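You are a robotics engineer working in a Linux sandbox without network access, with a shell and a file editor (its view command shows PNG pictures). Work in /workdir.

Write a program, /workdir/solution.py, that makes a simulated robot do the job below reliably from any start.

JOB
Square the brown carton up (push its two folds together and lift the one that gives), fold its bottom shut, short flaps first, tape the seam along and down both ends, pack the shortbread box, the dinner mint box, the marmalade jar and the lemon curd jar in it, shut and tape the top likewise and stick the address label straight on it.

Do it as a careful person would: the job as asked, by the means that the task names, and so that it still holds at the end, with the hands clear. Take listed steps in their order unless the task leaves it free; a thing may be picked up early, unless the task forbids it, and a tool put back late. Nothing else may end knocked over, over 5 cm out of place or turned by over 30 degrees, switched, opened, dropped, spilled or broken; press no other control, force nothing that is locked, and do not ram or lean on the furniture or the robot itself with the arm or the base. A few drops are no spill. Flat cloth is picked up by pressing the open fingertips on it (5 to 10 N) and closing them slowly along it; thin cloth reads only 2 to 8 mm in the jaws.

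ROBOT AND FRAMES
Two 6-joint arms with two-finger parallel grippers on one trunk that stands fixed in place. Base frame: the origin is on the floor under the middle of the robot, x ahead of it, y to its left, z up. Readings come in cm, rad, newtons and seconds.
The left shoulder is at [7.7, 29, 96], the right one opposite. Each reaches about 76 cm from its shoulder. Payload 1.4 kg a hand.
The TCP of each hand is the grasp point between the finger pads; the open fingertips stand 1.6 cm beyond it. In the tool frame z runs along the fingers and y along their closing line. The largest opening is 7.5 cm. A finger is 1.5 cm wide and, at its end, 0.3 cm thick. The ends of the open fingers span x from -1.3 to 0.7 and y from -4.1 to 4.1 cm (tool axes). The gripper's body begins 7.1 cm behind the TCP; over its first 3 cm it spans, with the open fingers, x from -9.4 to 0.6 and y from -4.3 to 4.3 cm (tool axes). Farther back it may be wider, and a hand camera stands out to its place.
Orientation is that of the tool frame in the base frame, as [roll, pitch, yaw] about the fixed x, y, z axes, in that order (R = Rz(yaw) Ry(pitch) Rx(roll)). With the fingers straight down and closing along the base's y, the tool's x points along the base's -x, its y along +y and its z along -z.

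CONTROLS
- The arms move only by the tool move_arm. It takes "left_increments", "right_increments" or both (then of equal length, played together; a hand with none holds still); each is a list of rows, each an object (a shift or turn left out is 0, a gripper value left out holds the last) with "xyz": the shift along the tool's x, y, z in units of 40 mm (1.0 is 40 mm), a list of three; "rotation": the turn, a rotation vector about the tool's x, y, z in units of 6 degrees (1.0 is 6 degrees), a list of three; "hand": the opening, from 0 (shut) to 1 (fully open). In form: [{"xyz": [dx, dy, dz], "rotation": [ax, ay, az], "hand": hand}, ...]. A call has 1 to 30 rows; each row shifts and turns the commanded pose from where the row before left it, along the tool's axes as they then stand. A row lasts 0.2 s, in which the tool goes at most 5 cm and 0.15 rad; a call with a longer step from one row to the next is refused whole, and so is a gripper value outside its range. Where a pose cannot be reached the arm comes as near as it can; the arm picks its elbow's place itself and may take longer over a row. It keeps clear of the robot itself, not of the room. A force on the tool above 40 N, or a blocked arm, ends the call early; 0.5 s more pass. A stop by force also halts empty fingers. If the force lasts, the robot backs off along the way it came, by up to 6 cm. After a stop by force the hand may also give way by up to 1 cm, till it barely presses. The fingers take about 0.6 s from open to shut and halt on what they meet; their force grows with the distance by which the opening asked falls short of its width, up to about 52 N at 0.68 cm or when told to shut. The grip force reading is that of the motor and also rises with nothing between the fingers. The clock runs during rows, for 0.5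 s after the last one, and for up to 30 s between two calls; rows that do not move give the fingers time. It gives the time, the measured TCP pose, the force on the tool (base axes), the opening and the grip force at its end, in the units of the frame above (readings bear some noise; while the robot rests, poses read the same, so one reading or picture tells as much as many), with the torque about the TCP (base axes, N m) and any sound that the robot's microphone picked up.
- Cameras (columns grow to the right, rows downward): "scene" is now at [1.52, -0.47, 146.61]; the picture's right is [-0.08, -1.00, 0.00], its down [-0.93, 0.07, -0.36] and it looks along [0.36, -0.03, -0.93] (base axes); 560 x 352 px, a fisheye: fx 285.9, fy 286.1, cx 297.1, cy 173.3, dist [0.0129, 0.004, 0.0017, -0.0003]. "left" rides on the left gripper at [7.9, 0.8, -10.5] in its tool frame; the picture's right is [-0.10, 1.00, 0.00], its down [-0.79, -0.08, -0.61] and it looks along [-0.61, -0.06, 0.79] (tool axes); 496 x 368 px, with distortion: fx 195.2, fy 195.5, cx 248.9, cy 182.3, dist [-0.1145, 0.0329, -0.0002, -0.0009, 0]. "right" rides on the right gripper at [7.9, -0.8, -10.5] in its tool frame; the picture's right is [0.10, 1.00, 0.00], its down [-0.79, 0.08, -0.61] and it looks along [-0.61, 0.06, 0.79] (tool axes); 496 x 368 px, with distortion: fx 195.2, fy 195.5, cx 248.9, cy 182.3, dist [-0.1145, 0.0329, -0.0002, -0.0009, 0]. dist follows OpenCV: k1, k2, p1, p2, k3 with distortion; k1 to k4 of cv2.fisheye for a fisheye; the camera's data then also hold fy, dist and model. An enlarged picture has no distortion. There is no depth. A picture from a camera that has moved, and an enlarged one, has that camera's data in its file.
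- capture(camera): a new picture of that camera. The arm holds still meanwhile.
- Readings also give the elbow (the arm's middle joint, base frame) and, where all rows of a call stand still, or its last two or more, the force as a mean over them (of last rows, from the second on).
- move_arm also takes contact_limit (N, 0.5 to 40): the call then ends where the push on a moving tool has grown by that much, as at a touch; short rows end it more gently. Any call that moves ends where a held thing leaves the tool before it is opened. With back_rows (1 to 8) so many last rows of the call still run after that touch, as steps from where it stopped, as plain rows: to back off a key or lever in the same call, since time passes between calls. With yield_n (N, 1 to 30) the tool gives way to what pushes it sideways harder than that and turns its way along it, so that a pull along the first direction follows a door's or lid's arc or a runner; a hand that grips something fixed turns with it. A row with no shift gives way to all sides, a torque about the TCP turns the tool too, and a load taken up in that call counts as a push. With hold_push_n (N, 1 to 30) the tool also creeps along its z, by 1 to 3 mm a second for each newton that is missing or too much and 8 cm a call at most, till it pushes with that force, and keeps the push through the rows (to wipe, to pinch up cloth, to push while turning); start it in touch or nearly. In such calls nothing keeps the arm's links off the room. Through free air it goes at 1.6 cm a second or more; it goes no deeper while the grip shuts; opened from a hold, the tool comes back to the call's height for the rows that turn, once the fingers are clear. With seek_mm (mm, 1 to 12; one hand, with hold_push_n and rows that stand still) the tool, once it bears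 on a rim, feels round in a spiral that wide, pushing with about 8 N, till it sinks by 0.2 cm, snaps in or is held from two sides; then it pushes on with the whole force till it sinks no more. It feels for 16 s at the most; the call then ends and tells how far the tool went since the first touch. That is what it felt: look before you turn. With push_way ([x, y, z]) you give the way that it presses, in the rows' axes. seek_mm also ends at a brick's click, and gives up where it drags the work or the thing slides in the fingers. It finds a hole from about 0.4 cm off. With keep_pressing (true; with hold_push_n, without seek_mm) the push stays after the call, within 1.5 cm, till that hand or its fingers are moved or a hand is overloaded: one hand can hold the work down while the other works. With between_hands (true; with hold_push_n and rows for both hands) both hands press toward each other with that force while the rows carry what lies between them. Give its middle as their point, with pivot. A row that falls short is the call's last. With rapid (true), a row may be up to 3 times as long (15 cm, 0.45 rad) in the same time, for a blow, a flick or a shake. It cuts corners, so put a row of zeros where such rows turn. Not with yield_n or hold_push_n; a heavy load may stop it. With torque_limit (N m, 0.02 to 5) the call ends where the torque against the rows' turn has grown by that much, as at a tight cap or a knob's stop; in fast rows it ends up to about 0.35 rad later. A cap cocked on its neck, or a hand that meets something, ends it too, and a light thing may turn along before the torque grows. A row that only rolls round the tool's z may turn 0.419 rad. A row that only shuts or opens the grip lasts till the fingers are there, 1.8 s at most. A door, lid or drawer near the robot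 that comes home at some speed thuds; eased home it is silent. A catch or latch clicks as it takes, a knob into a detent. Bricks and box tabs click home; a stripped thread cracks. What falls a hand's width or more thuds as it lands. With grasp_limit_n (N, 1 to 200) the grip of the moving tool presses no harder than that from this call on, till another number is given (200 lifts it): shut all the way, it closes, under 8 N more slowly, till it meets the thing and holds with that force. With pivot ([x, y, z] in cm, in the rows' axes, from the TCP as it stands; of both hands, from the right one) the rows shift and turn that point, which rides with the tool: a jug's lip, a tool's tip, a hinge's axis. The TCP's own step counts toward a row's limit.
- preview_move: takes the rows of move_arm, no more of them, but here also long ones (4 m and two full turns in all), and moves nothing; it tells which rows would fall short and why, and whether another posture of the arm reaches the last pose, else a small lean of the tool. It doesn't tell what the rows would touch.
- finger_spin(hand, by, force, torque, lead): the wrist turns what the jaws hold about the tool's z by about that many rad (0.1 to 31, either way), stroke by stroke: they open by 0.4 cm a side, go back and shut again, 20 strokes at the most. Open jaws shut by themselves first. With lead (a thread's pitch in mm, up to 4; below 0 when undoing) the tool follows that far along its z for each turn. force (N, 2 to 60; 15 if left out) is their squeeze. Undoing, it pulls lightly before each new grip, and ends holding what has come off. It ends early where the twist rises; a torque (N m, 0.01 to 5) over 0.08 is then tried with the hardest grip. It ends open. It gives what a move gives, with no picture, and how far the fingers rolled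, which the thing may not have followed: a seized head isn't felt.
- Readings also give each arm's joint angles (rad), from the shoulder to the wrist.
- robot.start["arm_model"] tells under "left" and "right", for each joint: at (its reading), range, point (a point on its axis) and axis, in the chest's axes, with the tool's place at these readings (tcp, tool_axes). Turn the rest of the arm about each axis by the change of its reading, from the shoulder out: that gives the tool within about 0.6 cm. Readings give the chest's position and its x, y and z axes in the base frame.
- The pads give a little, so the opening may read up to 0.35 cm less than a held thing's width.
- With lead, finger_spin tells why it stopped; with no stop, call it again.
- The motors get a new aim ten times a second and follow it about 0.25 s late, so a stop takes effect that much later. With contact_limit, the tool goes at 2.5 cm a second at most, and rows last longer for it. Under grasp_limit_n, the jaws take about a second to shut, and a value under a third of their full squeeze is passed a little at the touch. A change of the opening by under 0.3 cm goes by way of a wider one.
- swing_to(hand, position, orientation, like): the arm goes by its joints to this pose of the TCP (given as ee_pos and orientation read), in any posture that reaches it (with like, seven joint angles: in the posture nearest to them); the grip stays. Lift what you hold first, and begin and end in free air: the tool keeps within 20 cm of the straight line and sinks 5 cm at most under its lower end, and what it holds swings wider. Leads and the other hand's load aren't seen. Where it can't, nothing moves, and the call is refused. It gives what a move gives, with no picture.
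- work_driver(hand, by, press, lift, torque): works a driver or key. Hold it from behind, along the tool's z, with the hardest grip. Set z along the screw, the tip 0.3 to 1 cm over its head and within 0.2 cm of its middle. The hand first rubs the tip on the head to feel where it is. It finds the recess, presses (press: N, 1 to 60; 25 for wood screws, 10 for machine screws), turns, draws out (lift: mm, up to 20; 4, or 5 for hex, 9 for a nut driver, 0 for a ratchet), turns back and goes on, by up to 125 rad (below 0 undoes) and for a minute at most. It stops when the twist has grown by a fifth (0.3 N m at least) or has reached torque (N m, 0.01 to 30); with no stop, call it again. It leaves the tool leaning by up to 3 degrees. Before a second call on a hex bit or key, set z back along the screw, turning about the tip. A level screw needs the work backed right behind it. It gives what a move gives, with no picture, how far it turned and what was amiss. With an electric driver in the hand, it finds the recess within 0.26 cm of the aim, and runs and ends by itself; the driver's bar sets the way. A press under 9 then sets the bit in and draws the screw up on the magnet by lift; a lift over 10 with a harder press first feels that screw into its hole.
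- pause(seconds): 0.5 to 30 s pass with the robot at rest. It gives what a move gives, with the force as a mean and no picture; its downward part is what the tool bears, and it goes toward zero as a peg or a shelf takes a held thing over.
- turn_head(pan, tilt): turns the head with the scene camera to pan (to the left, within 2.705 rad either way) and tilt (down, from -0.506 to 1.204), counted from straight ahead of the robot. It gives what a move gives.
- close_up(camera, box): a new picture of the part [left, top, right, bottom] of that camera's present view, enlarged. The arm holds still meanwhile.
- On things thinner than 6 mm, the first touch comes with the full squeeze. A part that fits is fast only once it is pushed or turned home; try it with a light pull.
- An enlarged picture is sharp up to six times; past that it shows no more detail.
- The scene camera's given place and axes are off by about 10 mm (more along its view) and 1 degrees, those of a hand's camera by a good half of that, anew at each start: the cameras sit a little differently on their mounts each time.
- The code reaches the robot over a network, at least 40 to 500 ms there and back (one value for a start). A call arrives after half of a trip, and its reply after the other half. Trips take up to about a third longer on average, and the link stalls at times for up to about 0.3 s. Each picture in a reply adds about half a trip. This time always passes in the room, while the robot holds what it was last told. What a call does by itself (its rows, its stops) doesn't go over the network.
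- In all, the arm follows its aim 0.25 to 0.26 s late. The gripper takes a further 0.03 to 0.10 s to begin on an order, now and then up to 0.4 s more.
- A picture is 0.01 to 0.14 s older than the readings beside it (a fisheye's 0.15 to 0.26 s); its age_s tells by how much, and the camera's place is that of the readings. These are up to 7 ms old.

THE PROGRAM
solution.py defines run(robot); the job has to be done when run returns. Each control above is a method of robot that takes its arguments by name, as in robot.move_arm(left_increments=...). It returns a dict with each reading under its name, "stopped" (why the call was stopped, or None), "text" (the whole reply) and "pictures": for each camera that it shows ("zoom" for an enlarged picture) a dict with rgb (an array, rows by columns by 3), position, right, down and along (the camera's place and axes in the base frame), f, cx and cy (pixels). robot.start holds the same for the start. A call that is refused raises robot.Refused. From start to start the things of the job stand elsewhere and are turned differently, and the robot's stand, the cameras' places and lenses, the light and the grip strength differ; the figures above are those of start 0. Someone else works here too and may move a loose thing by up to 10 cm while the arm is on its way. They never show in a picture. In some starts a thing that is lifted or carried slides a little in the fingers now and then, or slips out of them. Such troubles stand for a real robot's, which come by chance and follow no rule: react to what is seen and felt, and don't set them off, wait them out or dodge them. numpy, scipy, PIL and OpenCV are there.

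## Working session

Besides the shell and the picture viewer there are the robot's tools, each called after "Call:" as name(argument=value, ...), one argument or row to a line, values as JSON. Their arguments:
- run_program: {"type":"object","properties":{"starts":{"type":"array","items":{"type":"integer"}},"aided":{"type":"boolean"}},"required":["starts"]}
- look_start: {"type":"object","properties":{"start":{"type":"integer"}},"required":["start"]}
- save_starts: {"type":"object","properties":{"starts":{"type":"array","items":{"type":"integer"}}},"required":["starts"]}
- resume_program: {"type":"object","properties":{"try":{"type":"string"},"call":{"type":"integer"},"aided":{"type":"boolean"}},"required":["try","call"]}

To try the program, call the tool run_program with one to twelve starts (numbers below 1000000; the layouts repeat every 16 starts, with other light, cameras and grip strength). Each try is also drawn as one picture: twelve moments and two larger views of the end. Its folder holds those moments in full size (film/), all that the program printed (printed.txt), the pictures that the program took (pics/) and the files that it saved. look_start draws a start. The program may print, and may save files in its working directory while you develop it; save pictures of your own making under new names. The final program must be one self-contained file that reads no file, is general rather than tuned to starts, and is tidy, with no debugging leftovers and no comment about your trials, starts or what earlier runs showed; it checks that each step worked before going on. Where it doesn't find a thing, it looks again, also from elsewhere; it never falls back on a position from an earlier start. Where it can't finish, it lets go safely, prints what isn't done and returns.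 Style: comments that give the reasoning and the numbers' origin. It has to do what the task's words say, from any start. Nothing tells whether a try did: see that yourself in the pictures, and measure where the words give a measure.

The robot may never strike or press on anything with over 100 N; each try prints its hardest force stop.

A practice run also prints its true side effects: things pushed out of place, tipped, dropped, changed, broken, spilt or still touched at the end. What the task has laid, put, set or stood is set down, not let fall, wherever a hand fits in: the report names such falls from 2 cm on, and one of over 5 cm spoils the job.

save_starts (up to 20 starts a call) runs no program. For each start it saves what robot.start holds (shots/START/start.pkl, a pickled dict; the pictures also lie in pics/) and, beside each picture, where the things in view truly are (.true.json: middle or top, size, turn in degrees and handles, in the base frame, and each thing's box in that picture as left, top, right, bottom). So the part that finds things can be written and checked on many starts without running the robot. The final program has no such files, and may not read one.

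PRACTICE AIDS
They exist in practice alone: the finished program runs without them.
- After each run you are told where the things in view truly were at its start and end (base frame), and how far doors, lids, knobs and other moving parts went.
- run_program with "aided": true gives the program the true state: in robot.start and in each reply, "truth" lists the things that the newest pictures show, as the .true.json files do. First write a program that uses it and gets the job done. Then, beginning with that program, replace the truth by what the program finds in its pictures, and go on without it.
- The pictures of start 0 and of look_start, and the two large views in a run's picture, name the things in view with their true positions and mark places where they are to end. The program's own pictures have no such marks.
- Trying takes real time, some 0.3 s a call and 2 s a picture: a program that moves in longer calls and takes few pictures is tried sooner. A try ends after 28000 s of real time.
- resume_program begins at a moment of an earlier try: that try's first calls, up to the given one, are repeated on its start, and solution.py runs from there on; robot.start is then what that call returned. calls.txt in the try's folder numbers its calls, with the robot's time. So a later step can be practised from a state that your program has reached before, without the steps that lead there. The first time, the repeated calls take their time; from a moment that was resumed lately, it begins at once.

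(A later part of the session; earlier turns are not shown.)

```bash
cd /workdir; cat s3/f_job.py
```

```text
# ---------------------------------------------------------------- the job

WORK_PLACE = V(41, -15)


def work_turn(place):
    """The seam's azimuth at which, by the arms' model, they stay 6 cm apart while they tape."""
    return 129 + 0.45 * (place[0] - 40) + (place[1] + 12)


def gun_axes(c, lean):
    """The gun over a carton's seam, its handle `lean` degrees up from the way that the tape goes."""
    handle, side = c.u * cos(lean) + Z * sin(lean), cross(Z, c.u)
    return np.column_stack([-handle, cross(handle, side), side])


def card_gauge(c):
    """Clearance of an arm, but for its fingers, from a carton."""
    room = Room()
    room.blocks = c.blocks()
    return room.gauge(touch=['box'])


class Job:
    def __init__(self, robot):
        self.b = Arms(robot)
        self.room = self.b.room
        self.eye = Eye(self.b)
        self.c = None     # the carton
        self.poses = {}   # origin and axes of each loose thing, where it was last seen or put down
        self.holds = {}   # for each hand that carries something: its name, origin and axes in the tool's axes
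        self.packer, self.gun_home, self.gun_place = 'left', None, None
        self.tip_height = -0.05  # of the right fingertip over the flat carton's right crease
        self.patch = None  # where its left crease lay at first
        self.sounds = ''  # what was heard since the roller was set on
        self.label_turn = None  # how the right hand is turned, once it has pinched the label

    # ------------------------------------------------------------ looking, and trying again

    def place_carton(self, c):
        self.c = c
        self.room.drop('box')
        self.room.blocks.update(c.blocks())

    def place(self, name, origin, R):
        self.poses[name] = origin, R
        if name == 'gun':
            self.room.blocks.update(gun_blocks(origin, R))
        elif name == 'label':
            self.room.put('label feeder', V(*origin[:2], TABLE + 3.7) + R @ V(1.4, 0, 0), R, (14.2, 12, 7.6))
        else:
            self.room.put(name, origin, R, GOODS[name])

    def hold(self, hand, name, origin, R):
        """Take note of where a thing is in the hand that holds it."""
        p, tool = self.b.pose(hand)
        self.holds[hand] = name, tool.T @ (origin - p), tool.T @ R
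        self.b.load[hand] = carried(SHAPES[name], *self.holds[hand][1:])
        self.room.drop(name)

    def held(self, hand):
        (p, tool), (_, at, axes) = self.b.pose(hand), self.holds[hand]
        return p + tool @ at, tool @ axes

    def release(self, hand, gap):
        name, self.b.load[hand] = self.holds.pop(hand)[0], None
        self.place(name, *self.poses[name])
        self.b.grip(hand, gap, grasp_limit_n=200)

    def see_carton(self, *others, still=False):
        """Look at the carton. `others` are what it may be like if the last step went wrong. If it is
        poorly seen the hands get out of the way, unless they have to stay still."""
        c = self.c
        guesses = [c, *others]
        if not c.taped and c.flaps['far'] < 20:
            # It opens and shuts like a parallelogram, about the wall that lies on the table.
            guesses += [c.but(angle=a, mid=c.mid + c.u * WIDTH / 2 * (cos(c.angle) - cos(a)) * (c.n[2] < 0.5))
                        for a in (2, 22, 45, 68, 90, 115)[3 * (c.n[2] > 0.5):] if abs(a - c.angle) > 10]
        found = self.eye.carton(guesses)
        if found[0] < 0.65 and not still:
            self.rest()
            found = max(found, self.eye.carton(guesses), key=first)
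        told_carton(self, found)
        if found[0] > 0.5:
            self.place_carton(found[1])
        expect(found[0] > 0.5 or still, 'the carton was not found')
        return self.c

    def approach(self, goals, gap):
        """Travel to postures beside the carton, and check that nothing has moved it meanwhile."""
        try:
            self.b.travel(goals, gap)
        except Unplanned:
            # The way out of one tight corner and into another is more easily found in two parts.
            self.back_off()
            self.rest()
            self.b.travel(goals, gap)
        support, c = self.eye.carton([self.c])
        moved = max(norm((c.wall(k)[0] - self.c.wall(k)[0])[:2]) for k in SIDE)
        note('  approach', support, moved)
        if support > 0.6 and moved > 1.5:
            self.place_carton(c)
            raise Failed('the carton has been moved')

    def see(self, name):
        """Look for a loose thing: where it was, then all over the table, then from each hand."""
        eye = self.eye
        found = eye.confirm(name, *(self.poses.get(name) or eye.find(name, eye.view)[1:]))
        if found[0] < 0.65:
            self.rest()
            found = max(found, eye.confirm(name, *eye.find(name, eye.overview())[1:]), key=first)
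        for hand in SIDE:
            if found[0] < 0.5:
                self.b.travel({hand: reach(hand, V(34, 24 * SIDE[hand], 108), DOWN)})
                found = max(found, eye.find(name, eye.from_hand(hand)), key=first)
                self.rest()
        told_thing(self, name, found)
        # It may just be hidden, so a poor likeness far from its last place does not count.
        far = name in self.poses and norm(found[1] - self.poses[name][0]) > 13
        expect(found[0] >= (0.65 if far else 0.5), f'the {name} was not found')
        self.place(name, *found[1:])

    def rest(self, hands=SIDE):
        """Hands up and to the sides, out of the head camera's view of the work."""
        goals = {h: reach(h, V(30, 42 * SIDE[h], 102), camera_out(X, 35)) for h in hands if h not in self.holds}
        goals = {h: q for h, q in goals.items() if norm(q - self.b.told[h]) > 0.2}
        if goals:
            self.b.travel(goals, 0)

    def back_off(self):
        """Draw the hands that are down at the work back along their fingers and up."""
        b = self.b
        for hand in sorted(SIDE, key=lambda h: -b.point(h)[2]):
            if b.gauge(hand)(spheres(hand, b.joints(hand), b.gap(hand), b.load[hand])).min() < 4:
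                for way in (unit(Z - b.pose(hand)[1][:, 2]), Z, -b.pose(hand)[1][:, 2]):
                    with suppress(Failed):
                        b.shift({hand: way * 7}, speed=10)
                        break

    def let_go(self):
        """After a mishap: put back what the hands still carry, and get them clear."""
        for tries_left in (2, 1, 0):
            # Fingers that have lost their hold take a second or two to shut.
            self.b.last = self.b.robot.pause(seconds=2.5)
            try:
                for hand in [h for h in self.holds if self.b.gap(h) < 1]:
                    self.release(hand, 0)
                self.back_off()
                self.rest()
                for hand, (name, *_) in list(self.holds.items()):
                    if name == 'gun':
                        self.lay_gun(*self.poses[name])
                    else:
                        self.stand(hand, *self.poses[name])
                return self.rest()
            except Failed:
                if not tries_left:
                    raise

    def attempt(self, step, *args, tries=3):
        """Do a step. If it fails, let go, look at everything afresh and have another go."""
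        for _ in range(tries - 1):
            try:
                return step(*args)
            except Failed as trouble:
                print(f'Trying again: {trouble}')
                note('AGAIN', step.__name__, trouble)
                self.let_go()
                self.see_carton()
                for name in [n for n in self.poses if self.room.has(n)]:
                    with suppress(Failed):
                        self.see(name)
        return step(*args)

    def survey(self):
        self.rest()
        self.eye.calibrate()
        support, c = self.eye.flat_carton()
        self.place_carton(c)
        if support < 0.65:
            self.see_carton()
        told_carton(self, (support, c))
        for name in LOOKS:
            self.see(name)

    # ------------------------------------------------------------ squaring up

    def fold_pose(self, hand, p, tilt=24):
        """Shut fingers at p, leaning away from the carton as far as the things around allow.
        They are a wedge of 17 degrees a side, so at 24 only their tip meets the card."""
        R = rot(self.c.n, SIDE[hand] * tilt) @ frame(-Z, self.c.n)
        return fit_pose(hand, p, TIP, R, self.room.gauge(ignore=['box', 'table']), room=0.8)[0]

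    def folds(self, below):
        """Where the tips are to meet the folds (mid-wall, or beside that if there is more room), and how far
        the carton is first to be pushed to the left: back onto its patch, or to give the right hand room."""
        c, options = self.c, []
        crease = c.mid + c.u * (LENGTH / 2 + 0.2) - c.across * WIDTH / 2
        crease[2] = TABLE + CARD
        if self.patch is None or (crease - self.patch) @ c.u > 0:
            self.patch = crease
        astray = min(9, (self.patch - crease) @ c.u) * (c.angle < 10)
        for aside in (0, 1.2, 2.2, -1.2, -2.2):
            left = crease + c.n * aside
            ends = {'left': left, 'right': left - c.u * (LENGTH + 0.4) + c.across * WIDTH - Z * below}
            for push in astray + np.arange(5 if c.angle < 10 else 1):
                lean = [SIDE[h] * -tool_pose(h, self.fold_pose(h, p + c.u * (push + max(SIDE[h], 0))))[1][:, 2] @ c.u
                        for h, p in ends.items()]
                options.append((min(lean) - 0.005 * abs(aside) - 0.012 * push, push, ends))
        return max(options, key=first)

    def meet_folds(self, below):
        """Set the fingers against the folds, the right tip so far below its fold. Returns where the
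        left fold is and how much further apart the tips read than the folds are."""
        b, u, flat = self.b, self.c.u, self.c.angle < 10
        _, push, ends = self.folds(below)
        start = {'left': ends['left'] + u * (push + 1.3), 'right': ends['right'] - u * 1.3}
        ends = {h: p + u * push for h, p in ends.items()}
        beside = {h: self.fold_pose(h, p) for h, p in start.items()}
        note('beside', _, push, [tool_pose(h, q)[1][:, 2] * 10 for h, q in beside.items()])
        self.approach({h: offset(h, q, Z * 6) for h, q in beside.items()}, 0)
        if flat:
            # The squeeze's lever is 0.35 cm at best, and is lost unless each tip bears within about
            # 0.3 cm of its crease. So the tips feel for the table, and their height is trimmed from there.
            b.feel({h: offset(h, q, Z * (TABLE + 1.5 - start[h][2])) for h, q in beside.items()}, -Z, 3.2)
            for h in SIDE:
                b.correct(h, Z * (TABLE + 0.2 - b.point(h)[2]))
            ends['right'][2] += self.tip_height
            ends['left'][2] -= 0.1
        trim = dict.fromkeys(SIDE, 0.0)
        for short in np.arange(1.3, -1.8, -0.42):
            aims = {'left': ends['left'] + u * short,
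                    'right': ends['right'] - u * (short + push * max(short, 0) / 1.3)}
            b.move({h: [self.fold_pose(h, p + Z * trim[h])] for h, p in aims.items()}, speed=6)
            span = (b.point('left') - b.point('right') - ends['left'] + ends['right']) @ u
            note('  ', round(short, 1), [np.round(10 * (b.point(h) - ends[h])) for h in SIDE])
            if short < 0.1 and span - 2 * short > 1.5:
                break
            if span - 2 * short - push * max(short, 0) / 1.3 < 0.6:
                trim = {h: trim[h] + 0.5 * np.clip(p[2] - b.point(h)[2], -0.4, 0.4) for h, p in aims.items()}
        note('squeeze', b.bias, span)
        expect(-2 < span < 1.6, 'the fingers missed the folds')
        return ends['left'] + u * ((b.point('left') - ends['left']) @ u - span / 2), span

    def between_folds(self, below, slide):
        """Take the carton by its folds. Returns a function that takes it through (angle, squeeze) keys.
        As it passes upright its bottom is slid to the right by `slide`, and the right tip goes down the wall."""
        b, u = self.b, self.c.u
        fold, span = self.meet_folds(below)

        def postures(a, squeeze, both):
            base = fold - u * np.interp(a, (66, 118), (0, slide))
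            wall = Z * sin(a) - u * cos(a)
            low = base + Z * np.interp(a, (40, 66, 100), (0.1, 0.7, 0.9)) + u * span / 2
            high = (base - u * (LENGTH + 0.4 + span / 2) - Z * np.interp(a, (80, 100), (below, 0))
                    + wall * np.interp(a, (80, 105), (WIDTH, 13.5)))
            way = unit(low - high) if both else u * sin(a) + Z * cos(a)
            # Past upright the right finger also bears down along the wall, to hold the tube still.
            along = -wall * np.interp(a, (100, 124), (0, 4.2)) if squeeze else ZERO
            q = {'right': pressing('right', self.fold_pose('right', high), way * squeeze + along)}
            if both:
                q['left'] = pressing('left', self.fold_pose('left', low, max(24, a - 66)), -way * squeeze - Z * (a < 20))
            return q

        def play(keys, both=True, **options):
            poses = [postures(a, squeeze, both) for a, squeeze in keys]
            b.move({h: [q[h] for q in poses] for h in poses[0]}, **options)
            note(keys[-1], b.point('left') - fold, b.point('right') - fold, [V(*b.last[h + '_force']).round() for h in SIDE], state(b))
            return norm(b.point('left') - b.point('right'))
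        return play

    def break_creases(self, force):
        """Squeeze the flat carton's folds together and lift the right one along its arc, nearly upright."""
        b, c = self.b, self.c
        play = self.between_folds(0, 0)
        apart = play([(2, 5)], speed=10, rest=1)
        # The creases creep at first, so the full squeeze is kept up for some seconds. It is eased
        # within the same call: an arm that ends one 15 cm behind its command counts as blocked.
        play([(2, 18)], speed=10)
        play([(2, force), (6, force)] + [(14, force)] * 16 + [(14, 18)], speed=8.5)
        # Opened by 38 degrees, the folds are 2.2 cm nearer than when flat; that takes 5 to 7 N. Much
        # nearer, the right tip has slipped over its fold. If nothing gave, it was too low.
        nearer = apart - play([(15, 12), (26, 8), (38, 5)], speed=7, rest=1)
        if nearer < 1.4:
            nearer = apart - play([(38, 7)], speed=7, rest=4)
        note('nearer', nearer, self.tip_height)
        if not DRY and not 1 < nearer < 4.5:
            self.tip_height += -0.27 if nearer > 3 or self.tip_height > 0.35 else 0.16
            play([(20, 6), (3, 4), (3, -3)], speed=7)
            raise Failed('the fold did not give')
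        play([(52, 4), (66, 3), (83, 3)], speed=12, rest=8)
        play([(66, 2), (50, 2), (38, 1.5), (33, -3)], speed=12)
        b.shift({h: SIDE[h] * c.u * 1.5 + Z * 6 for h in SIDE})
        self.place_carton(c.but(angle=25, mid=c.mid + (c.but(angle=25).across - c.across) * WIDTH / 2))
        self.see_carton()
< truncated lines 298-302 >
... in the notch of the fold cannot slide down the wall, one below it can."""
        self.make_room()
        if self.c.angle < 10:
            self.break_creases(force)
        b, c = self.b, self.c
        if abs(c.angle - 90) < 20:
            return
        # The leaning tube is to stay over the patch of table that the flat carton covered.
        crease = c.mid + c.u * LENGTH / 2 - c.across * WIDTH / 2
        slide = 12 if self.patch is None else np.clip(12 + (crease - self.patch) @ c.u, 0, 12)
        play = self.between_folds(min(2.0, WIDTH * sin(c.angle) / 2), slide)
        play([(a, 4 if a < 60 else 2.8) for a in (22, 38, 52, 66, 80) if a > c.angle], speed=10)
        play([(a, 2.8) for a in (92, 103, 114, 124)], speed=10)
        play([(124, 3.5)], False)
        b.shift({'left': -b.pose('left')[1][:, 2] * 14 + Z * 4}, speed=20)
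        play([(133, 3.5), (142, 3.5)], False, speed=8, rest=15)
        play([(a, 0) for a in (135, 120, 105, 90, 75)], False, speed=10)
        b.shift({'right': -c.u * 4 + Z * 8})
        self.place_carton(c.but(mid=V(*(crease - c.u * (slide + LENGTH / 2 - 2))[:2], LYING), angle=88))
        self.see_carton()
        expect(abs(self.c.angle - 90) < 20, 'the carton did not stay open')

    def square_up(self):
        forces = iter((26, 26, 26, 28, 23, 26, 28, 23, 26))
        self.attempt(lambda: self.square(next(forces)), tries=9)

    # ------------------------------------------------------------ carrying between both hands

    def stand_off(self):
        """How far from the middle of its end wall a hand begins to close in on the carton."""
        return 2.2 + abs(cos(self.c.angle)) * WIDTH / 2

    def arm_room(self, hand, keys):
        """For each of a row of carton poses, a function that gives an arm's clearance from the things
        around. At the first and last, the hand also needs room to stand off from the wall."""
        gauge = self.room.gauge(ignore=['box'])

        def at_end(c, off):
            return lambda s: np.minimum(gauge(s), gauge(s + np.r_[SIDE[hand] * c.u * off, 0]) + 0.7)
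        return [at_end(keys[0], min(self.stand_off(), 4))] + [gauge] * (len(keys) - 2) + [at_end(keys[-1], 1.2)]

    def clamp_poses(self, hand, keys, spot):
        """A score and postures that keep two open fingertips on an end wall through a row of carton
        poses. The hand may lean about the line through the tips, but not twist on the wall. A tube
        with no flap folded stays square only as far as that line runs across it."""
        gauges, off_card = self.arm_room(hand, keys), [card_gauge(c) for c in keys]
        first, best = keys[0], (-9, None)
        loose = not first.taped and first.flaps['left'] < 40
        # As a lying tube is lifted it gives some 10 degrees toward flat, so it is held 5 past square.
        past = rot(first.n, 5 * (loose and first.n[2] < 0.5))
        for kind, tilts in ((camera_out, (58, 65, 72, 80)), (camera_in, (56, 48, 63, 42, 72))):
            for twist in range(-90, 91, 5):
                across = abs(rot(first.u, twist) @ cross(first.u, Z) @ first.w)
                share = 0.25 + 0.75 * across ** 2 if loose else 1 - abs(twist) / 800
                worst, found = 9, []
                for c, gauge, card in zip(keys, gauges, off_card):
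                    turn = c.axes @ first.axes.T @ past @ rot(first.u, twist)
                    tips = spot(hand, c)
                    options = []
                    for i, tilt in enumerate(tilts):
                        R = turn @ kind(-SIDE[hand] * first.u, tilt)
                        q, slack = solve(hand, tips - R @ TIP, R)
                        spare = min(slack.min(), 0.25)
                        if spare > max(best[0], 0):
                            s = spheres(hand, q, 7.5)
                            spare = min(spare, gauge(s).min() / 10, (card(s).min() - 2) / 10)
                        options.append((spare - 0.005 * i, i, q))
                    spare, _, q = max(options)
                    worst = min(worst, spare, 0.2 * share)
                    found.append(q)
                    if worst <= best[0]:
                        break
                else:
                    best = (worst, found)
        return best

    def pivot_poses(self, hand, keys, spot):
        """The same for shut fingertips, on which the wall can turn. From one pose to the next the
        hand may change its lean and spin by a step."""
        ways = None
        for c, gauge in zip(keys, self.arm_room(hand, keys)):
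            ahead, card, onward = cross(c.u, Z), card_gauge(c), {}
            tip = spot(hand, c)
            for i, j in np.ndindex(5, 10):
                before = [(0.2, 0, [])] if ways is None else [
                    (w[0], w[1] - abs(i - k[0]) - abs(j - k[1]), w[2]) for k, w in ways.items()
                    if abs(i - k[0]) < 2 and abs(j - k[1]) < 2]
                R = rot(c.u, 60 - 15 * j) @ rot(ahead, -SIDE[hand] * (30 + 10 * i)) @ frame(-Z, -ahead)
                q, slack = solve(hand, tip - R @ TIP, R)
                if before and slack.min() > 0:
                    s = spheres(hand, q, 0)
                    spare = min(slack.min(), gauge(s).min() / 10, (card(s).min() - 0.5) / 6)
                    if spare > 0:
                        onward[i, j] = max(((min(w[0], spare), w[1] - 0.1 * abs(j - 4), w[2] + [q]) for w in before),
                                           key=lambda w: w[:2])
            ways = onward
        return max(ways.values(), key=lambda w: w[:2], default=(-9, 0, None))[::2]

    def way(self, goal, lift):
        """Carton poses from here to the goal, its lowest corner `lift` above the table in between."""
        c = self.c.but(angle=90)
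        turn = rvec(goal.axes @ c.axes.T)
        n = max(2, int(max(norm(turn) / 0.27, norm(goal.mid - c.mid) / 5)) + 1)
        keys = [c.turned(rmat(turn * k / n), c.mid + (goal.mid - c.mid) * k / n) for k in range(n + 1)]
        if not lift:
            return keys
        gauge = self.room.gauge(ignore=['box', 'table'])
        aloft = [k.but(mid=k.mid + Z * (TABLE + lift - k.corners()[:, 2].min())) for k in keys]
        for i, k in enumerate(aloft[1:-1], 1):
            # It swerves a little round the trunk or what stands behind it.
            edges = k.edges()
            dx = max(range(-2, 4), key=lambda dx: min(gauge(edges + (dx, 0, 0, 0)).min(), 3) - 0.3 * abs(dx))
            aloft[i] = k.but(mid=k.mid + X * dx)
        return [c] + aloft + keys[-1:]

    def plan_carry(self, goals, lift):
        """The way to the first of the goals that the arms manage with room to spare (0.1 rad, 1 cm),
        and for each hand its opening and postures. Two open tips steer the carton; one hand that
        does so is enough, and a taped carton slides between two single tips."""
        # The packed carton is taken above its middle, for room. The tips land 0.3 cm low.
        up = self.c.axes.T @ Z * (0.3 if lift else 1.4 if self.c.mid[2] < TABLE + 6 else -0.3)
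        # A tube that is out of square is met toward its sharp corners, so that the squeeze rights it.
        skew = np.clip((90 - self.c.angle) / 12, -1.8, 1.8)

        def spot(hand, c):
            return c.mid + SIDE[hand] * (c.u * (LENGTH / 2 + CARD) - c.w * skew) + c.axes @ up

        gauge, best = self.room.gauge(ignore=['box', 'table']), (-9, None)
        for goal in goals[:6] + goals[6:70:4]:
            keys = self.way(goal, lift)
            clear = [gauge(k.edges()).min() for k in keys]
            # Once it is half rolled, a carton may be 2 cm from where it should be between the tips.
            free = min(clear[len(keys) // 2:]) / 24 if lift else 1
            if min(clear) < min(1.0, clear[0] - 0.3) or free < best[0]:
                continue
            holds = {h: {7.5: self.clamp_poses(h, keys, spot), 0: self.pivot_poses(h, keys, spot)} for h in SIDE}
            for left, right in ((7.5, 7.5), (7.5, 0), (0, 7.5), (0, 0))[:3 + (self.c.taped and not lift)]:
                spare = min(holds['left'][left][0], holds['right'][right][0])
                spare = min(free, spare * (0.8 + (left + right) / 75))
                if spare > best[0]:
                    gaps = {'left': left, 'right': right}
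                    best = (spare, keys, gaps, {h: holds[h][gaps[h]][1] for h in SIDE})
            if best[0] > 0.12:
                break
        if best[0] < 0.035:
            raise Unplanned('the arms cannot move the carton to any free place')
        note('carry', best[1][-1].mid, round(azimuth(best[1][-1].u)), best[0], list(best[2].values()))
        return best[1:]

    def carry(self, goals, lift):
        """Take the carton between both hands to one of the goals."""
        b = self.b
        # The open tube buckles sideways under more than a few newtons.
        squeeze = 10 if self.c.taped else 8.5
        keys, gaps, q = self.plan_carry(goals, lift)
        self.approach({h: offset(h, q[h][0], SIDE[h] * keys[0].u * self.stand_off()) for h in SIDE}, gaps)
        # To lift, each arm has to overcome half the weight and its own friction.
        pressed = {h: [pressing(h, p, -SIDE[h] * c.u * squeeze + Z * 1.5 * (k > 0 and lift > 0))
                       for k, (p, c) in enumerate(zip(q[h], keys))] for h in SIDE}
        # Touch first: a pressing command also lies higher up, and the tips would stick where they land.
        b.move({h: [q[h][0], pressed[h][0]] for h in SIDE}, speed=7, rest=1)
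        note('clamped', [b.point(h) - keys[0].mid for h in SIDE], state(b))
        # It is let go as it is lowered: tips that slid down a squeezed tube would let it fold up.
        b.move({h: pressed[h][1:-1] if lift else pressed[h][1:] for h in SIDE}, speed=9)
        c = keys[-1]
        note('carried', [b.point(h) - c.mid for h in SIDE], state(b))
        held = (b.point('left') + b.point('right')) / 2
        gauge = self.room.gauge(ignore=['box'])
        clear = {h: max((offset(h, q[h][-1], SIDE[h] * c.u * off) for off in (3.5, 2.3, 1.2)),
                        key=lambda k: min(0.3, gauge(spheres(h, k, gaps[h])).min())) for h in SIDE}
        b.move({h: [q[h][-1], clear[h]] for h in SIDE}, speed=7)
        before = self.c
        self.place_carton(c.but(mid=V(*held[:2], c.mid[2])))
        self.see_carton(before, *([self.c.rolled(-90), self.c.rolled(90)] if lift else []))

    def spots(self, c, ideal, turn):
        """The carton, posed like c but for its azimuth turn(place), on free patches of the table,
        nearest the ideal place first."""
        c = c.turned(rot(Z, -azimuth(c.u)), c.mid)
        hull = cv2.convexHull(np.float32(c.corners()[:, :2] - c.mid[:2]))[:, 0]
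        rim = np.vstack([np.linspace(a, b, 8) for a, b in zip(hull, np.roll(hull, 1, 0))])
        body = np.vstack([np.c_[rim * k, np.full(len(rim), z), np.zeros(len(rim))]
                          for k in (1, 0.5) for z in (TABLE + 2, TABLE + 7.5)])
        gauge, found = self.room.gauge(ignore=['box', 'table']), []
        for x in np.arange(28, 56, 2.0):
            for y in np.arange(-30, 6, 2.0):
                R = rot(Z, turn(V(x, y)))
                there = carried(body, V(x, y, 0), R)
                if there[:, 0].min() > self.eye.front - 1 and gauge(there).min() > 2:
                    found.append(c.turned(R, V(x, y, c.mid[2])))
        return sorted(found, key=lambda k: norm((k.mid[:2] - ideal) * (1.5, 1)))

    def bring_carton(self, goals, lift):
        """Carry it to one of goals(); if need be by way of a place straight in front of the robot.
        From an azimuth of 83 the wrists have most room to roll it, from 94 to turn it."""
        for turn in (83, 94) if lift else (94,):
            with suppress(Unplanned):
                return self.carry(goals(), lift)
            self.carry(self.spots(self.c.but(angle=90), V(39, -9), lambda place: turn), 0)
        self.carry(goals(), lift)

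    def stand_up(self, ideal=V(38, -8)):
        """Turn the carton by quarters about its long axis, till the flaps that are to be folded are on top."""
        for _ in range(6):
            c = self.c.but(angle=90)
            if c.n[2] < 0.7:
                c = c.rolled(90 if c.n @ cross(Z, c.u) > -0.7 else -90)
                self.bring_carton(lambda: self.spots(c, ideal if c.n[2] > 0.7 else V(38, -8),
                                                     lambda place: np.clip(azimuth(self.c.u), 83, 87)), 2.0)
            elif abs(self.c.angle - 90) > 9:
                # Fingertips set across both end walls square them again.
                self.bring_carton(lambda: self.spots(c, ideal, lambda place: 90), 0)
            else:
                return
        expect(self.c.n[2] > 0.7 and abs(self.c.angle - 90) < 14, 'the carton would not stand up square')

    def work_score(self, c):
        """How much room (cm, up to 3) the right arm and the gun have for taping a carton that stands like c."""
        gauge, score = self.room.gauge(ignore=['box', 'gun', 'table']), 3.0
        grip = rot(Y, -12) @ rot(Z, 180) @ DOWN
        for u, z, lean in ((-17, -5, 110), (-11, 1.6, 78), (8, 1.6, 72), (14, -4.2, 42), (16, -4.2, 65)):
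            roller, R = c.at(u, 0, z), gun_axes(c, lean)
            q, slack = solve('right', roller + R @ GUN_GRIP, R @ grip)
            score = min(score, 12 * slack.min(), gauge(np.vstack([spheres('right', q, 2.5), carried(GUN, roller, R)])).min())
        return score

    def to_work(self, slack=0):
        """Slide the carton to where both arms have room for the flaps and the tape. They stay 6 cm
        apart there if the seam points as `work_turn` says; it may be off by `slack` degrees more."""
        for _ in range(4):
            c = self.c.but(angle=90)
            goals = [(self.work_score(k), k) for k in self.spots(c, WORK_PLACE, work_turn)[:60]]
            good = max([g[0] for g in goals], default=0)
            note('work', good, len(goals), self.work_score(c), azimuth(c.u) - work_turn(c.mid))
            if (-3 - slack < azimuth(c.u) - work_turn(c.mid) < 7 + slack and self.work_score(c) > min(good - 1.5, 0.5)
                    and c.corners()[:, 0].min() > self.eye.front - 3):
                return
            expect(goals, 'there is no room on the table to work on the carton')
            self.bring_carton(lambda: [k for score, k in goals if score > min(good - 0.5, 1.5)], 0)
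            if DRY: return
        expect(False, 'the carton would not turn')

    def draw_near(self):
        """Beyond 45 cm the packing arm is near its full stretch, where the hand is over 1 cm off."""
        if self.c.mid[0] > 45:
            with suppress(Unplanned):
                self.carry([k for k in self.spots(self.c, V(38, -10), lambda place: 85) if k.mid[0] < 45], 0)

    def turn_over(self):
        c = self.c
        self.place_carton(Carton(c.mid, c.u, -c.n, taped=True))
        self.attempt(self.stand_up, V(35, -2))
        self.attempt(self.draw_near)
        self.choose_packer()
```

```bash
cd /workdir; sed -n 294,304p s3/f_job.py; cat s3/g_1flaps.py s3/g_2tape.py
```

```text
        play([(66, 2), (50, 2), (38, 1.5), (33, -3)], speed=12)
        b.shift({h: SIDE[h] * c.u * 1.5 + Z * 6 for h in SIDE})
        self.place_carton(c.but(angle=25, mid=c.mid + (c.but(angle=25).across - c.across) * WIDTH / 2))
        self.see_carton()
        expect(self.c.angle > 10, 'the carton fell flat again')

    def square(self, force):
        """A crease gives back about 45 degrees, so the tube is bent on to 135, where it stops. That
        takes a new hold: a tip in the notch of the fold cannot slide down the wall, one below it can."""
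        self.make_room()
        if self.c.angle < 10:

    # ------------------------------------------------------------ the flaps

    def fold_short(self, over):
        """Both hands fold the end flaps in together, so that the light carton stays put. A crease
        gives back about 45 degrees, so they are bent on past shut, to the angle `over`."""
        b, c = self.b, self.c

        def pose(hand, a, off=0.45, force=0.0):
            hinge, along, normal = c.flap(hand, a)
            R = camera_out(-c.out(hand), np.interp(a, (0, 90, 150), (55, 42, 25)))
            q = fit_pose(hand, hinge + along * 6.1 + normal * off, TIP, R, weight=np.array([normal, c.w, 8 * along]))[0]
            return pressing(hand, q, -normal * force)

        self.approach({h: pose(h, c.flaps[h], 3) for h in SIDE}, 5)
        b.move({h: [pose(h, c.flaps[h])] + [pose(h, a, force=np.interp(k, (0, 5), (2, 4.5)))
                                            for k, a in enumerate(np.linspace(c.flaps[h], over, 7)[1:])]
                for h in SIDE}, speed=9, rest=8)
        note('short', over, state(b))
        b.move({h: [pose(h, over - 30), pose(h, over - 55, 1.5), pose(h, over - 75, 4)] for h in SIDE}, speed=12)
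        self.place_carton(c.but(left=over - 45, right=over - 45))
        c = self.see_carton(self.c.but(left=0), self.c.but(right=0))
        expect(min(c.flaps['left'], c.flaps['right']) > 45, 'a short flap did not stay folded')

    def edge_pose(self, k, a, up=0.0, down=0.0, inward=0.0):
        """A hand's finger laid level across the top edge of a long flap at angle a. Bearing down on
        the edge and drawing it over keeps the carton from sliding, as a push from the side would not."""
        c, hand = self.c, 'left' if k == 'far' else 'right'
        hinge, along, _ = c.flap(k, a)
        way = -c.u * SIDE[hand] * cos(40) - c.out(k) * sin(40)
        q = fit_pose(hand, hinge + along * FLAP + c.u * SIDE[hand] * 7 + Z * up, FINGER_EDGE, camera_in(way, 40),
                     weight=np.array([6 * cross(way, Z), 2 * way, Z]))[0]
        return pressing(hand, q, -Z * down - c.out(k) * inward, FINGER_EDGE)

    def fold_long(self, k, hold_short):
        """Fold a long flap flat; it springs back to about 45 degrees. It would jam against the edges
        of the short flaps, so the right hand's finger, laid level, holds those down at first."""
        b, c = self.b, self.c
        hand, a0 = 'left' if k == 'far' else 'right', c.flaps[k]
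        goals = {hand: self.edge_pose(k, a0, 4)}
        if hold_short:
            # Turned 18 degrees off the seam, the wrist stays out of the far flap's way.
            bar = fit_pose('right', c.at(0, -2.1, 0), FINGER_BAR, camera_in(rot(Z, -18) @ c.u, 40),
                           weight=np.array([8 * c.w, 3 * c.u, 3 * Z]))[0]
            goals['right'] = offset('right', bar, Z * 6)
        self.approach(goals, 0)
        if hold_short:
            b.move({'right': [offset('right', bar, Z * 3), pressing('right', bar, -Z * 4, FINGER_BAR)]}, speed=8)
            note('bar', state(b), b.point('right', FINGER_BAR) - c.at(0, -3, 0))
        b.move({hand: [self.edge_pose(k, a0, down=2), self.edge_pose(k, a0, down=8)]
                + [self.edge_pose(k, a, 0, 9, 2) for a in (12, 25, 40) if a > a0]}, speed=8)
        note(k, 40, state(b), b.point(hand, FINGER_EDGE) - c.at())
        if hold_short:
            b.move({'right': line('right', bar, Z * 3 - c.u * 3) + [offset('right', bar, Z * 8 - c.u * 15)]}, speed=18)
        b.move({hand: [self.edge_pose(k, a, 0, 7) for a in (55, 70, 82, 90)]}, speed=8, rest=4)
        note(k, 90, state(b), b.point(hand, FINGER_EDGE) - c.at())
        b.move({hand: [self.edge_pose(k, 70, 0.5), self.edge_pose(k, 50, 1.5), self.edge_pose(k, 40, 5)]}, speed=12)
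        self.place_carton(c.but(left=88, right=88, **{k: 45}))
        self.rest()
        expect(self.see_carton(self.c.but(**{k: 0})).flaps[k] > 25, f'the {k} flap did not stay folded')

    def fold_flaps(self, over):
        self.see_carton()
        self.attempt(self.fold_short, over)
        self.attempt(self.to_work)
        self.attempt(self.fold_long, 'far', True)
        self.attempt(self.fold_long, 'near', False)

    # ------------------------------------------------------------ the tape gun

    def gun_grip(self, roller, R, backward):
        """The right hand's posture on the handle of the lying gun, and its shortfall. Taping needs the
        hand the other way round (backward) than the wrist can take it where it lies at first."""
        turn = rot(Y, -12) @ rot(Z, 180) if backward else I3
        return fit_pose('right', roller + R @ GUN_GRIP, ZERO, R @ turn @ DOWN, weight=20 * I3)

    def gun_pose(self, roller, R, push=ZERO, weight=GUN_WEIGHT):
        """The command that puts the held gun's roller at a point, bearing the gun and pushing."""
        _, at, axes = self.holds['right']
        q = fit_pose('right', roller, at, R @ axes.T, spare=0.08)[0]
        return pressing('right', q, push + Z * weight, at, cross(R @ GUN_MASS_AT, Z * weight) / 100)

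    def take_gun(self, backward):
        b = self.b
        self.see('gun')
        for _ in range(3):
            # It may be moved while the arm is on its way.
            roller, R = self.poses['gun']
            q = self.gun_grip(roller, R, backward)[0]
            b.travel({'right': offset('right', q, Z * 8)}, 6)
            support, now, axes = self.eye.confirm('gun', roller, R)
            note('  gun hover', support, now - roller)
            if support > 0.55 and norm(now + axes @ GUN_GRIP - roller - R @ GUN_GRIP) < 1.2:
                break
            self.rest()
            self.see('gun')
            if norm(self.poses['gun'][0] - roller) < 0.6:
                b.travel({'right': offset('right', q, Z * 8)}, 6)
                break
        b.move({'right': line('right', b.told['right'], -Z * 8)}, speed=9)
        b.grip('right', 0, grasp_limit_n=200)
        note('gun gap', b.gap('right'))
        if not 1.5 < b.gap('right') < 3.8 and not DRY:
            b.grip('right', 6)
            raise Failed('the tape gun is not in the hand')
        self.hold('right', 'gun', roller, R)
        b.move({'right': [self.gun_pose(roller, R), self.gun_pose(roller + Z * 5, R)]}, speed=10)

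    def lay_gun(self, roller, R):
        b = self.b
        b.travel({'right': self.gun_pose(roller + Z * 5, R)})
        self.see_held_gun()
        for _ in range(3):
            # Under this load the arm comes to rest up to 2 cm off, which is made up for.
            b.move({'right': [self.gun_pose(roller + Z * 5, R)]}, speed=8)
            aim = roller + np.clip(roller - self.held('right')[0], -2, 2) * (1, 1, 0)
            # A stop here means that the table has taken it over.
            with suppress(Stopped):
                b.move({'right': [self.gun_pose(aim + Z * z, R) for z in (4, 1.5, 0)]
                        + [self.gun_pose(aim - Z * 0.3, R, weight=0)]}, speed=5)
            note('  laid', aim - roller, self.held('right')[0] - roller)
            if self.held('right')[0][2] < roller[2] + 2.2:
                break
            # The roller has landed on something: try again further back.
            roller = roller - R[:, 0] * 2.5
        self.poses['gun'] = roller, R
        self.release('right', 6)
        b.shift({'right': Z * 9})
        self.rest(['right'])

    def see_held_gun(self):
        found = self.eye.held_gun(*self.held('right'))
        told_gun(self, found)
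        if found[0] > 0.6:
            self.hold('right', 'gun', *found[1:])

    def gun_stand(self):
        """A free place, well right of the carton, where the gun lies turned so that the hand can take it either way."""
        home, R0 = self.poses['gun']
        gauge, best = self.room.gauge(ignore=['gun', 'table']), (-99, None)
        for turn in range(20, 81, 6):
            R = rot(Z, turn) @ R0
            for dx in range(-16, 9, 3):
                for dy in range(-8, 13, 2):
                    roller = home + R0 @ GUN_MIDDLE + V(dx, dy, 0) - R @ GUN_MIDDLE
                    body = carried(GUN, roller, R)
                    if min(body[:, 0].min() - self.eye.front, body[:, 1].min() - self.eye.side) < 1:
                        continue
                    score = min(gauge(body).min(), 5) - 0.02 * turn - 0.1 * (roller + R @ GUN_MASS_AT)[1]
                    if score < best[0]:
                        continue
                    grip = R @ rot(Y, -12) @ rot(Z, 180) @ DOWN
                    q, slack = solve('right', roller + R @ GUN_GRIP, grip)
                    score += 40 * min(slack.min() - 0.2, 0) + min(gauge(spheres('right', q, 6)).min() - 3, 0) * 2
                    if score > best[0]:
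                        best = (score, (roller, R))
        note('stand', best[0], best[1][0], azimuth(best[1][1][:, 0]))
        return best[1]

    def turn_gun(self):
        self.take_gun(False)
        self.gun_home = self.gun_home or self.poses['gun']
        self.gun_place = self.gun_stand()
        self.lay_gun(*self.gun_place)

    def put_gun_back(self):
        self.take_gun(False)
        self.lay_gun(*self.gun_home)
        self.see('gun')
        (roller, R), (home, R0) = self.poses['gun'], self.gun_home
        expect(norm(roller - home + (R - R0) @ GUN_MIDDLE) < 3 and R[:, 0] @ R0[:, 0] > cos(18), 'the tape gun is not back in its place')

    # ------------------------------------------------------------ taping

    def shut_flaps(self):
        """The left hand lays a finger level across both long flaps' edges and takes them down."""
        b, c = self.b, self.c
        way = rot(Z, 108) @ c.u

        def pose(z, force=0.0):
            q = fit_pose('left', c.at(7, 0.5, z), FINGER_EDGE + V(-0.8, 0, -0.8), camera_in(way, 40),
                         weight=np.array([8 * cross(way, Z), 2 * way, Z]))[0]
            return pressing('left', q, -Z * force, FINGER_EDGE)

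        top = 0.8 + FLAP * cos(min(c.flaps['far'], c.flaps['near'], 45))
        b.travel({'left': pose(top + 4)}, 0)
        b.move({'left': [pose(top), pose(3.6, 4), pose(2.2, 6), pose(0.9, 8), pose(0.8, 15)]}, speed=6)
        self.place_carton(c.but(**SHUT))
        note('shut', b.point('left') - c.at(7), b.pose('left')[1].T @ Z * 10, azimuth(b.pose('left')[1][:, 2]) - azimuth(c.u), state(b))

    def taping_pose(self, u, z, lean, push=ZERO):
        return self.gun_pose(self.c.at(u, 0, z), gun_axes(self.c, lean), push)

    def roll(self, *keys, speed=6, look=False):
        self.b.move({'right': [self.taping_pose(*key) for key in keys]}, speed=speed)
        self.sounds += str(self.b.last.get('heard'))
        told_roll(self, keys[-1], look)
        if look:
            self.see_held_gun()

    def bear(self, way, at):
        """The roller has met the carton: along that direction it is at a known point."""
        roller, R = self.held('right')
        self.hold('right', 'gun', roller + way * np.clip((at - roller) @ way, -1.5, 1.5), R)

    def hold_far_side(self):
        """Move the left hand off the seam onto the far flap, 2.5 cm clear of the gun's way. Bearing on
        the middle of the far wall, it keeps the carton from turning under the roller's push."""
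        b, c = self.b, self.c
        q = fit_pose('left', c.at(4.5, 6.5, 0.9), TIP, camera_in(rot(Z, 116) @ c.u, 66))[0]
        b.shift({'left': Z * 3.5})
        b.travel({'left': offset('left', q, Z * 3)}, 3)
        # An arm that stays 12 cm behind its command counts as blocked.
        force = min(15, 0.103 / norm(jacobian('left', q)[:3] @ deflection('left', q, Z)))
        b.move({'left': [pressing('left', q, -Z * 4), pressing('left', q, -Z * force)]}, speed=8)

    def tape_right_end(self):
        """Up the right end and along the first third of the seam. Returns whether the tape stuck to the end."""
        u = self.c.u
        self.sounds = ''
        self.roll((-17, -1, 110), (-16.5, -5, 110), look=True)
        self.roll((-15, -5, 110), look=True)
        # At the roller the arm gives 1 to 1.5 cm for each newton, so the push is only raised once
        # it is in touch, and is let off before each edge.
        self.roll((-ON_END, -5, 110, u * 2))
        self.bear(u, self.c.at(-ON_END))
        self.roll((-ON_END, -5, 110, u * 5.5), (-ON_END, -3, 108, u * 5.5 + Z), (-ON_END, -1.2, 103, u * 5.5 + Z))
        stuck = 'rip' in self.sounds
        self.roll((-ON_END - 0.2, -0.8, 103), (-ON_END, ON_TOP + 0.3, 90), (-10.6, ON_TOP + 0.6, 78), look=True)
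        self.roll((-10.4, ON_TOP, 78, -Z * 2))
        self.bear(Z, self.c.at(z=ON_TOP))
        self.roll((-10.4, ON_TOP, 78, -Z * 6.5), (-8, ON_TOP, 78, u - Z * 8), (-3, ON_TOP, 80, u - Z * 8), look=True)
        return stuck

    def tape_left_end(self):
        """The rest of the seam, down the left end, and off. Returns whether the strip stayed whole up to that end."""
        b, u = self.b, self.c.u
        # Down the end the handle is kept low, so that the blade stays off the card, but it has to
        # pass over the left elbow.
        for low in range(43, 58, 3):
            over = [(11, ON_TOP + 0.3, 64), (ON_END, ON_TOP + 0.3, low + 10), (ON_END + 0.4, -0.9, low)]
            down = [(ON_END, -1, low, -u * 5.5), (ON_END, -4.2, low, -u * 5.5 - Z)]
            if b.allowed('right', [self.taping_pose(k[0] + 0.5, *k[1:]) for k in over + down]):
                break
        self.roll((3, ON_TOP, 78, u - Z * 8))
        self.roll((8, ON_TOP, 72, u - Z * 7), (10.8, ON_TOP, 66, -Z * 6))
        self.roll(*over, look=True)
        for further in (0.7, 1.5):
            # A roller that is still up on the edge would be pushed back along the top.
            if self.held('right')[0][2] > self.c.at(z=0.4)[2]:
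                self.roll((ON_END + further, 1, low), (ON_END + further, -0.9, low), look=True)
        self.roll((ON_END, -1, low, -u * 2))
        self.bear(u, self.c.at(ON_END))
        whole = 'snap' not in self.sounds
        self.roll(*down)
        for lean in range(low + 7, 90, 7):
            self.roll((ON_END, -4.2, lean, -u * 5))
            if 'snap' in str(b.last.get('heard')):
                break
        else:
            expect(False, 'the tape was not cut')
        self.roll((ON_END + 1.5, -4, lean), (ON_END + 3, -2, 70), (ON_END + 3, 7, 85), speed=12)
        return whole

    def tape(self):
        """Roll one strip up the right end, along the seam and down the left end. The tape sticks
        where the roller presses with over 3 N, and the blade cuts it where it meets the card."""
        b = self.b
        self.to_work(3)
        self.rest()
        self.take_gun(True)
        b.travel({'right': self.taping_pose(-19, 2, 110)})
        self.see_held_gun()
        self.shut_flaps()
        self.see_carton(still=True)
        stuck = self.tape_right_end()
        self.hold_far_side()
        whole = self.tape_left_end()
        b.travel({'right': self.taping_pose(-19, 8, 100)})
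        b.shift({'left': Z * 5})
        self.rest(['left'])
        self.lay_gun(*self.gun_place)
        seam, end = self.eye.tape(self.see_carton(self.c.but(far=45, near=45)))
        note('tape', seam, end, stuck, whole)
        expect(min(self.c.flaps.values()) > 80, 'the flaps did not stay shut')
        expect(seam > 0.7 and whole, 'one strip does not cover the seam')
        expect(stuck and end > 0.5, 'the tape does not go down both ends')
```

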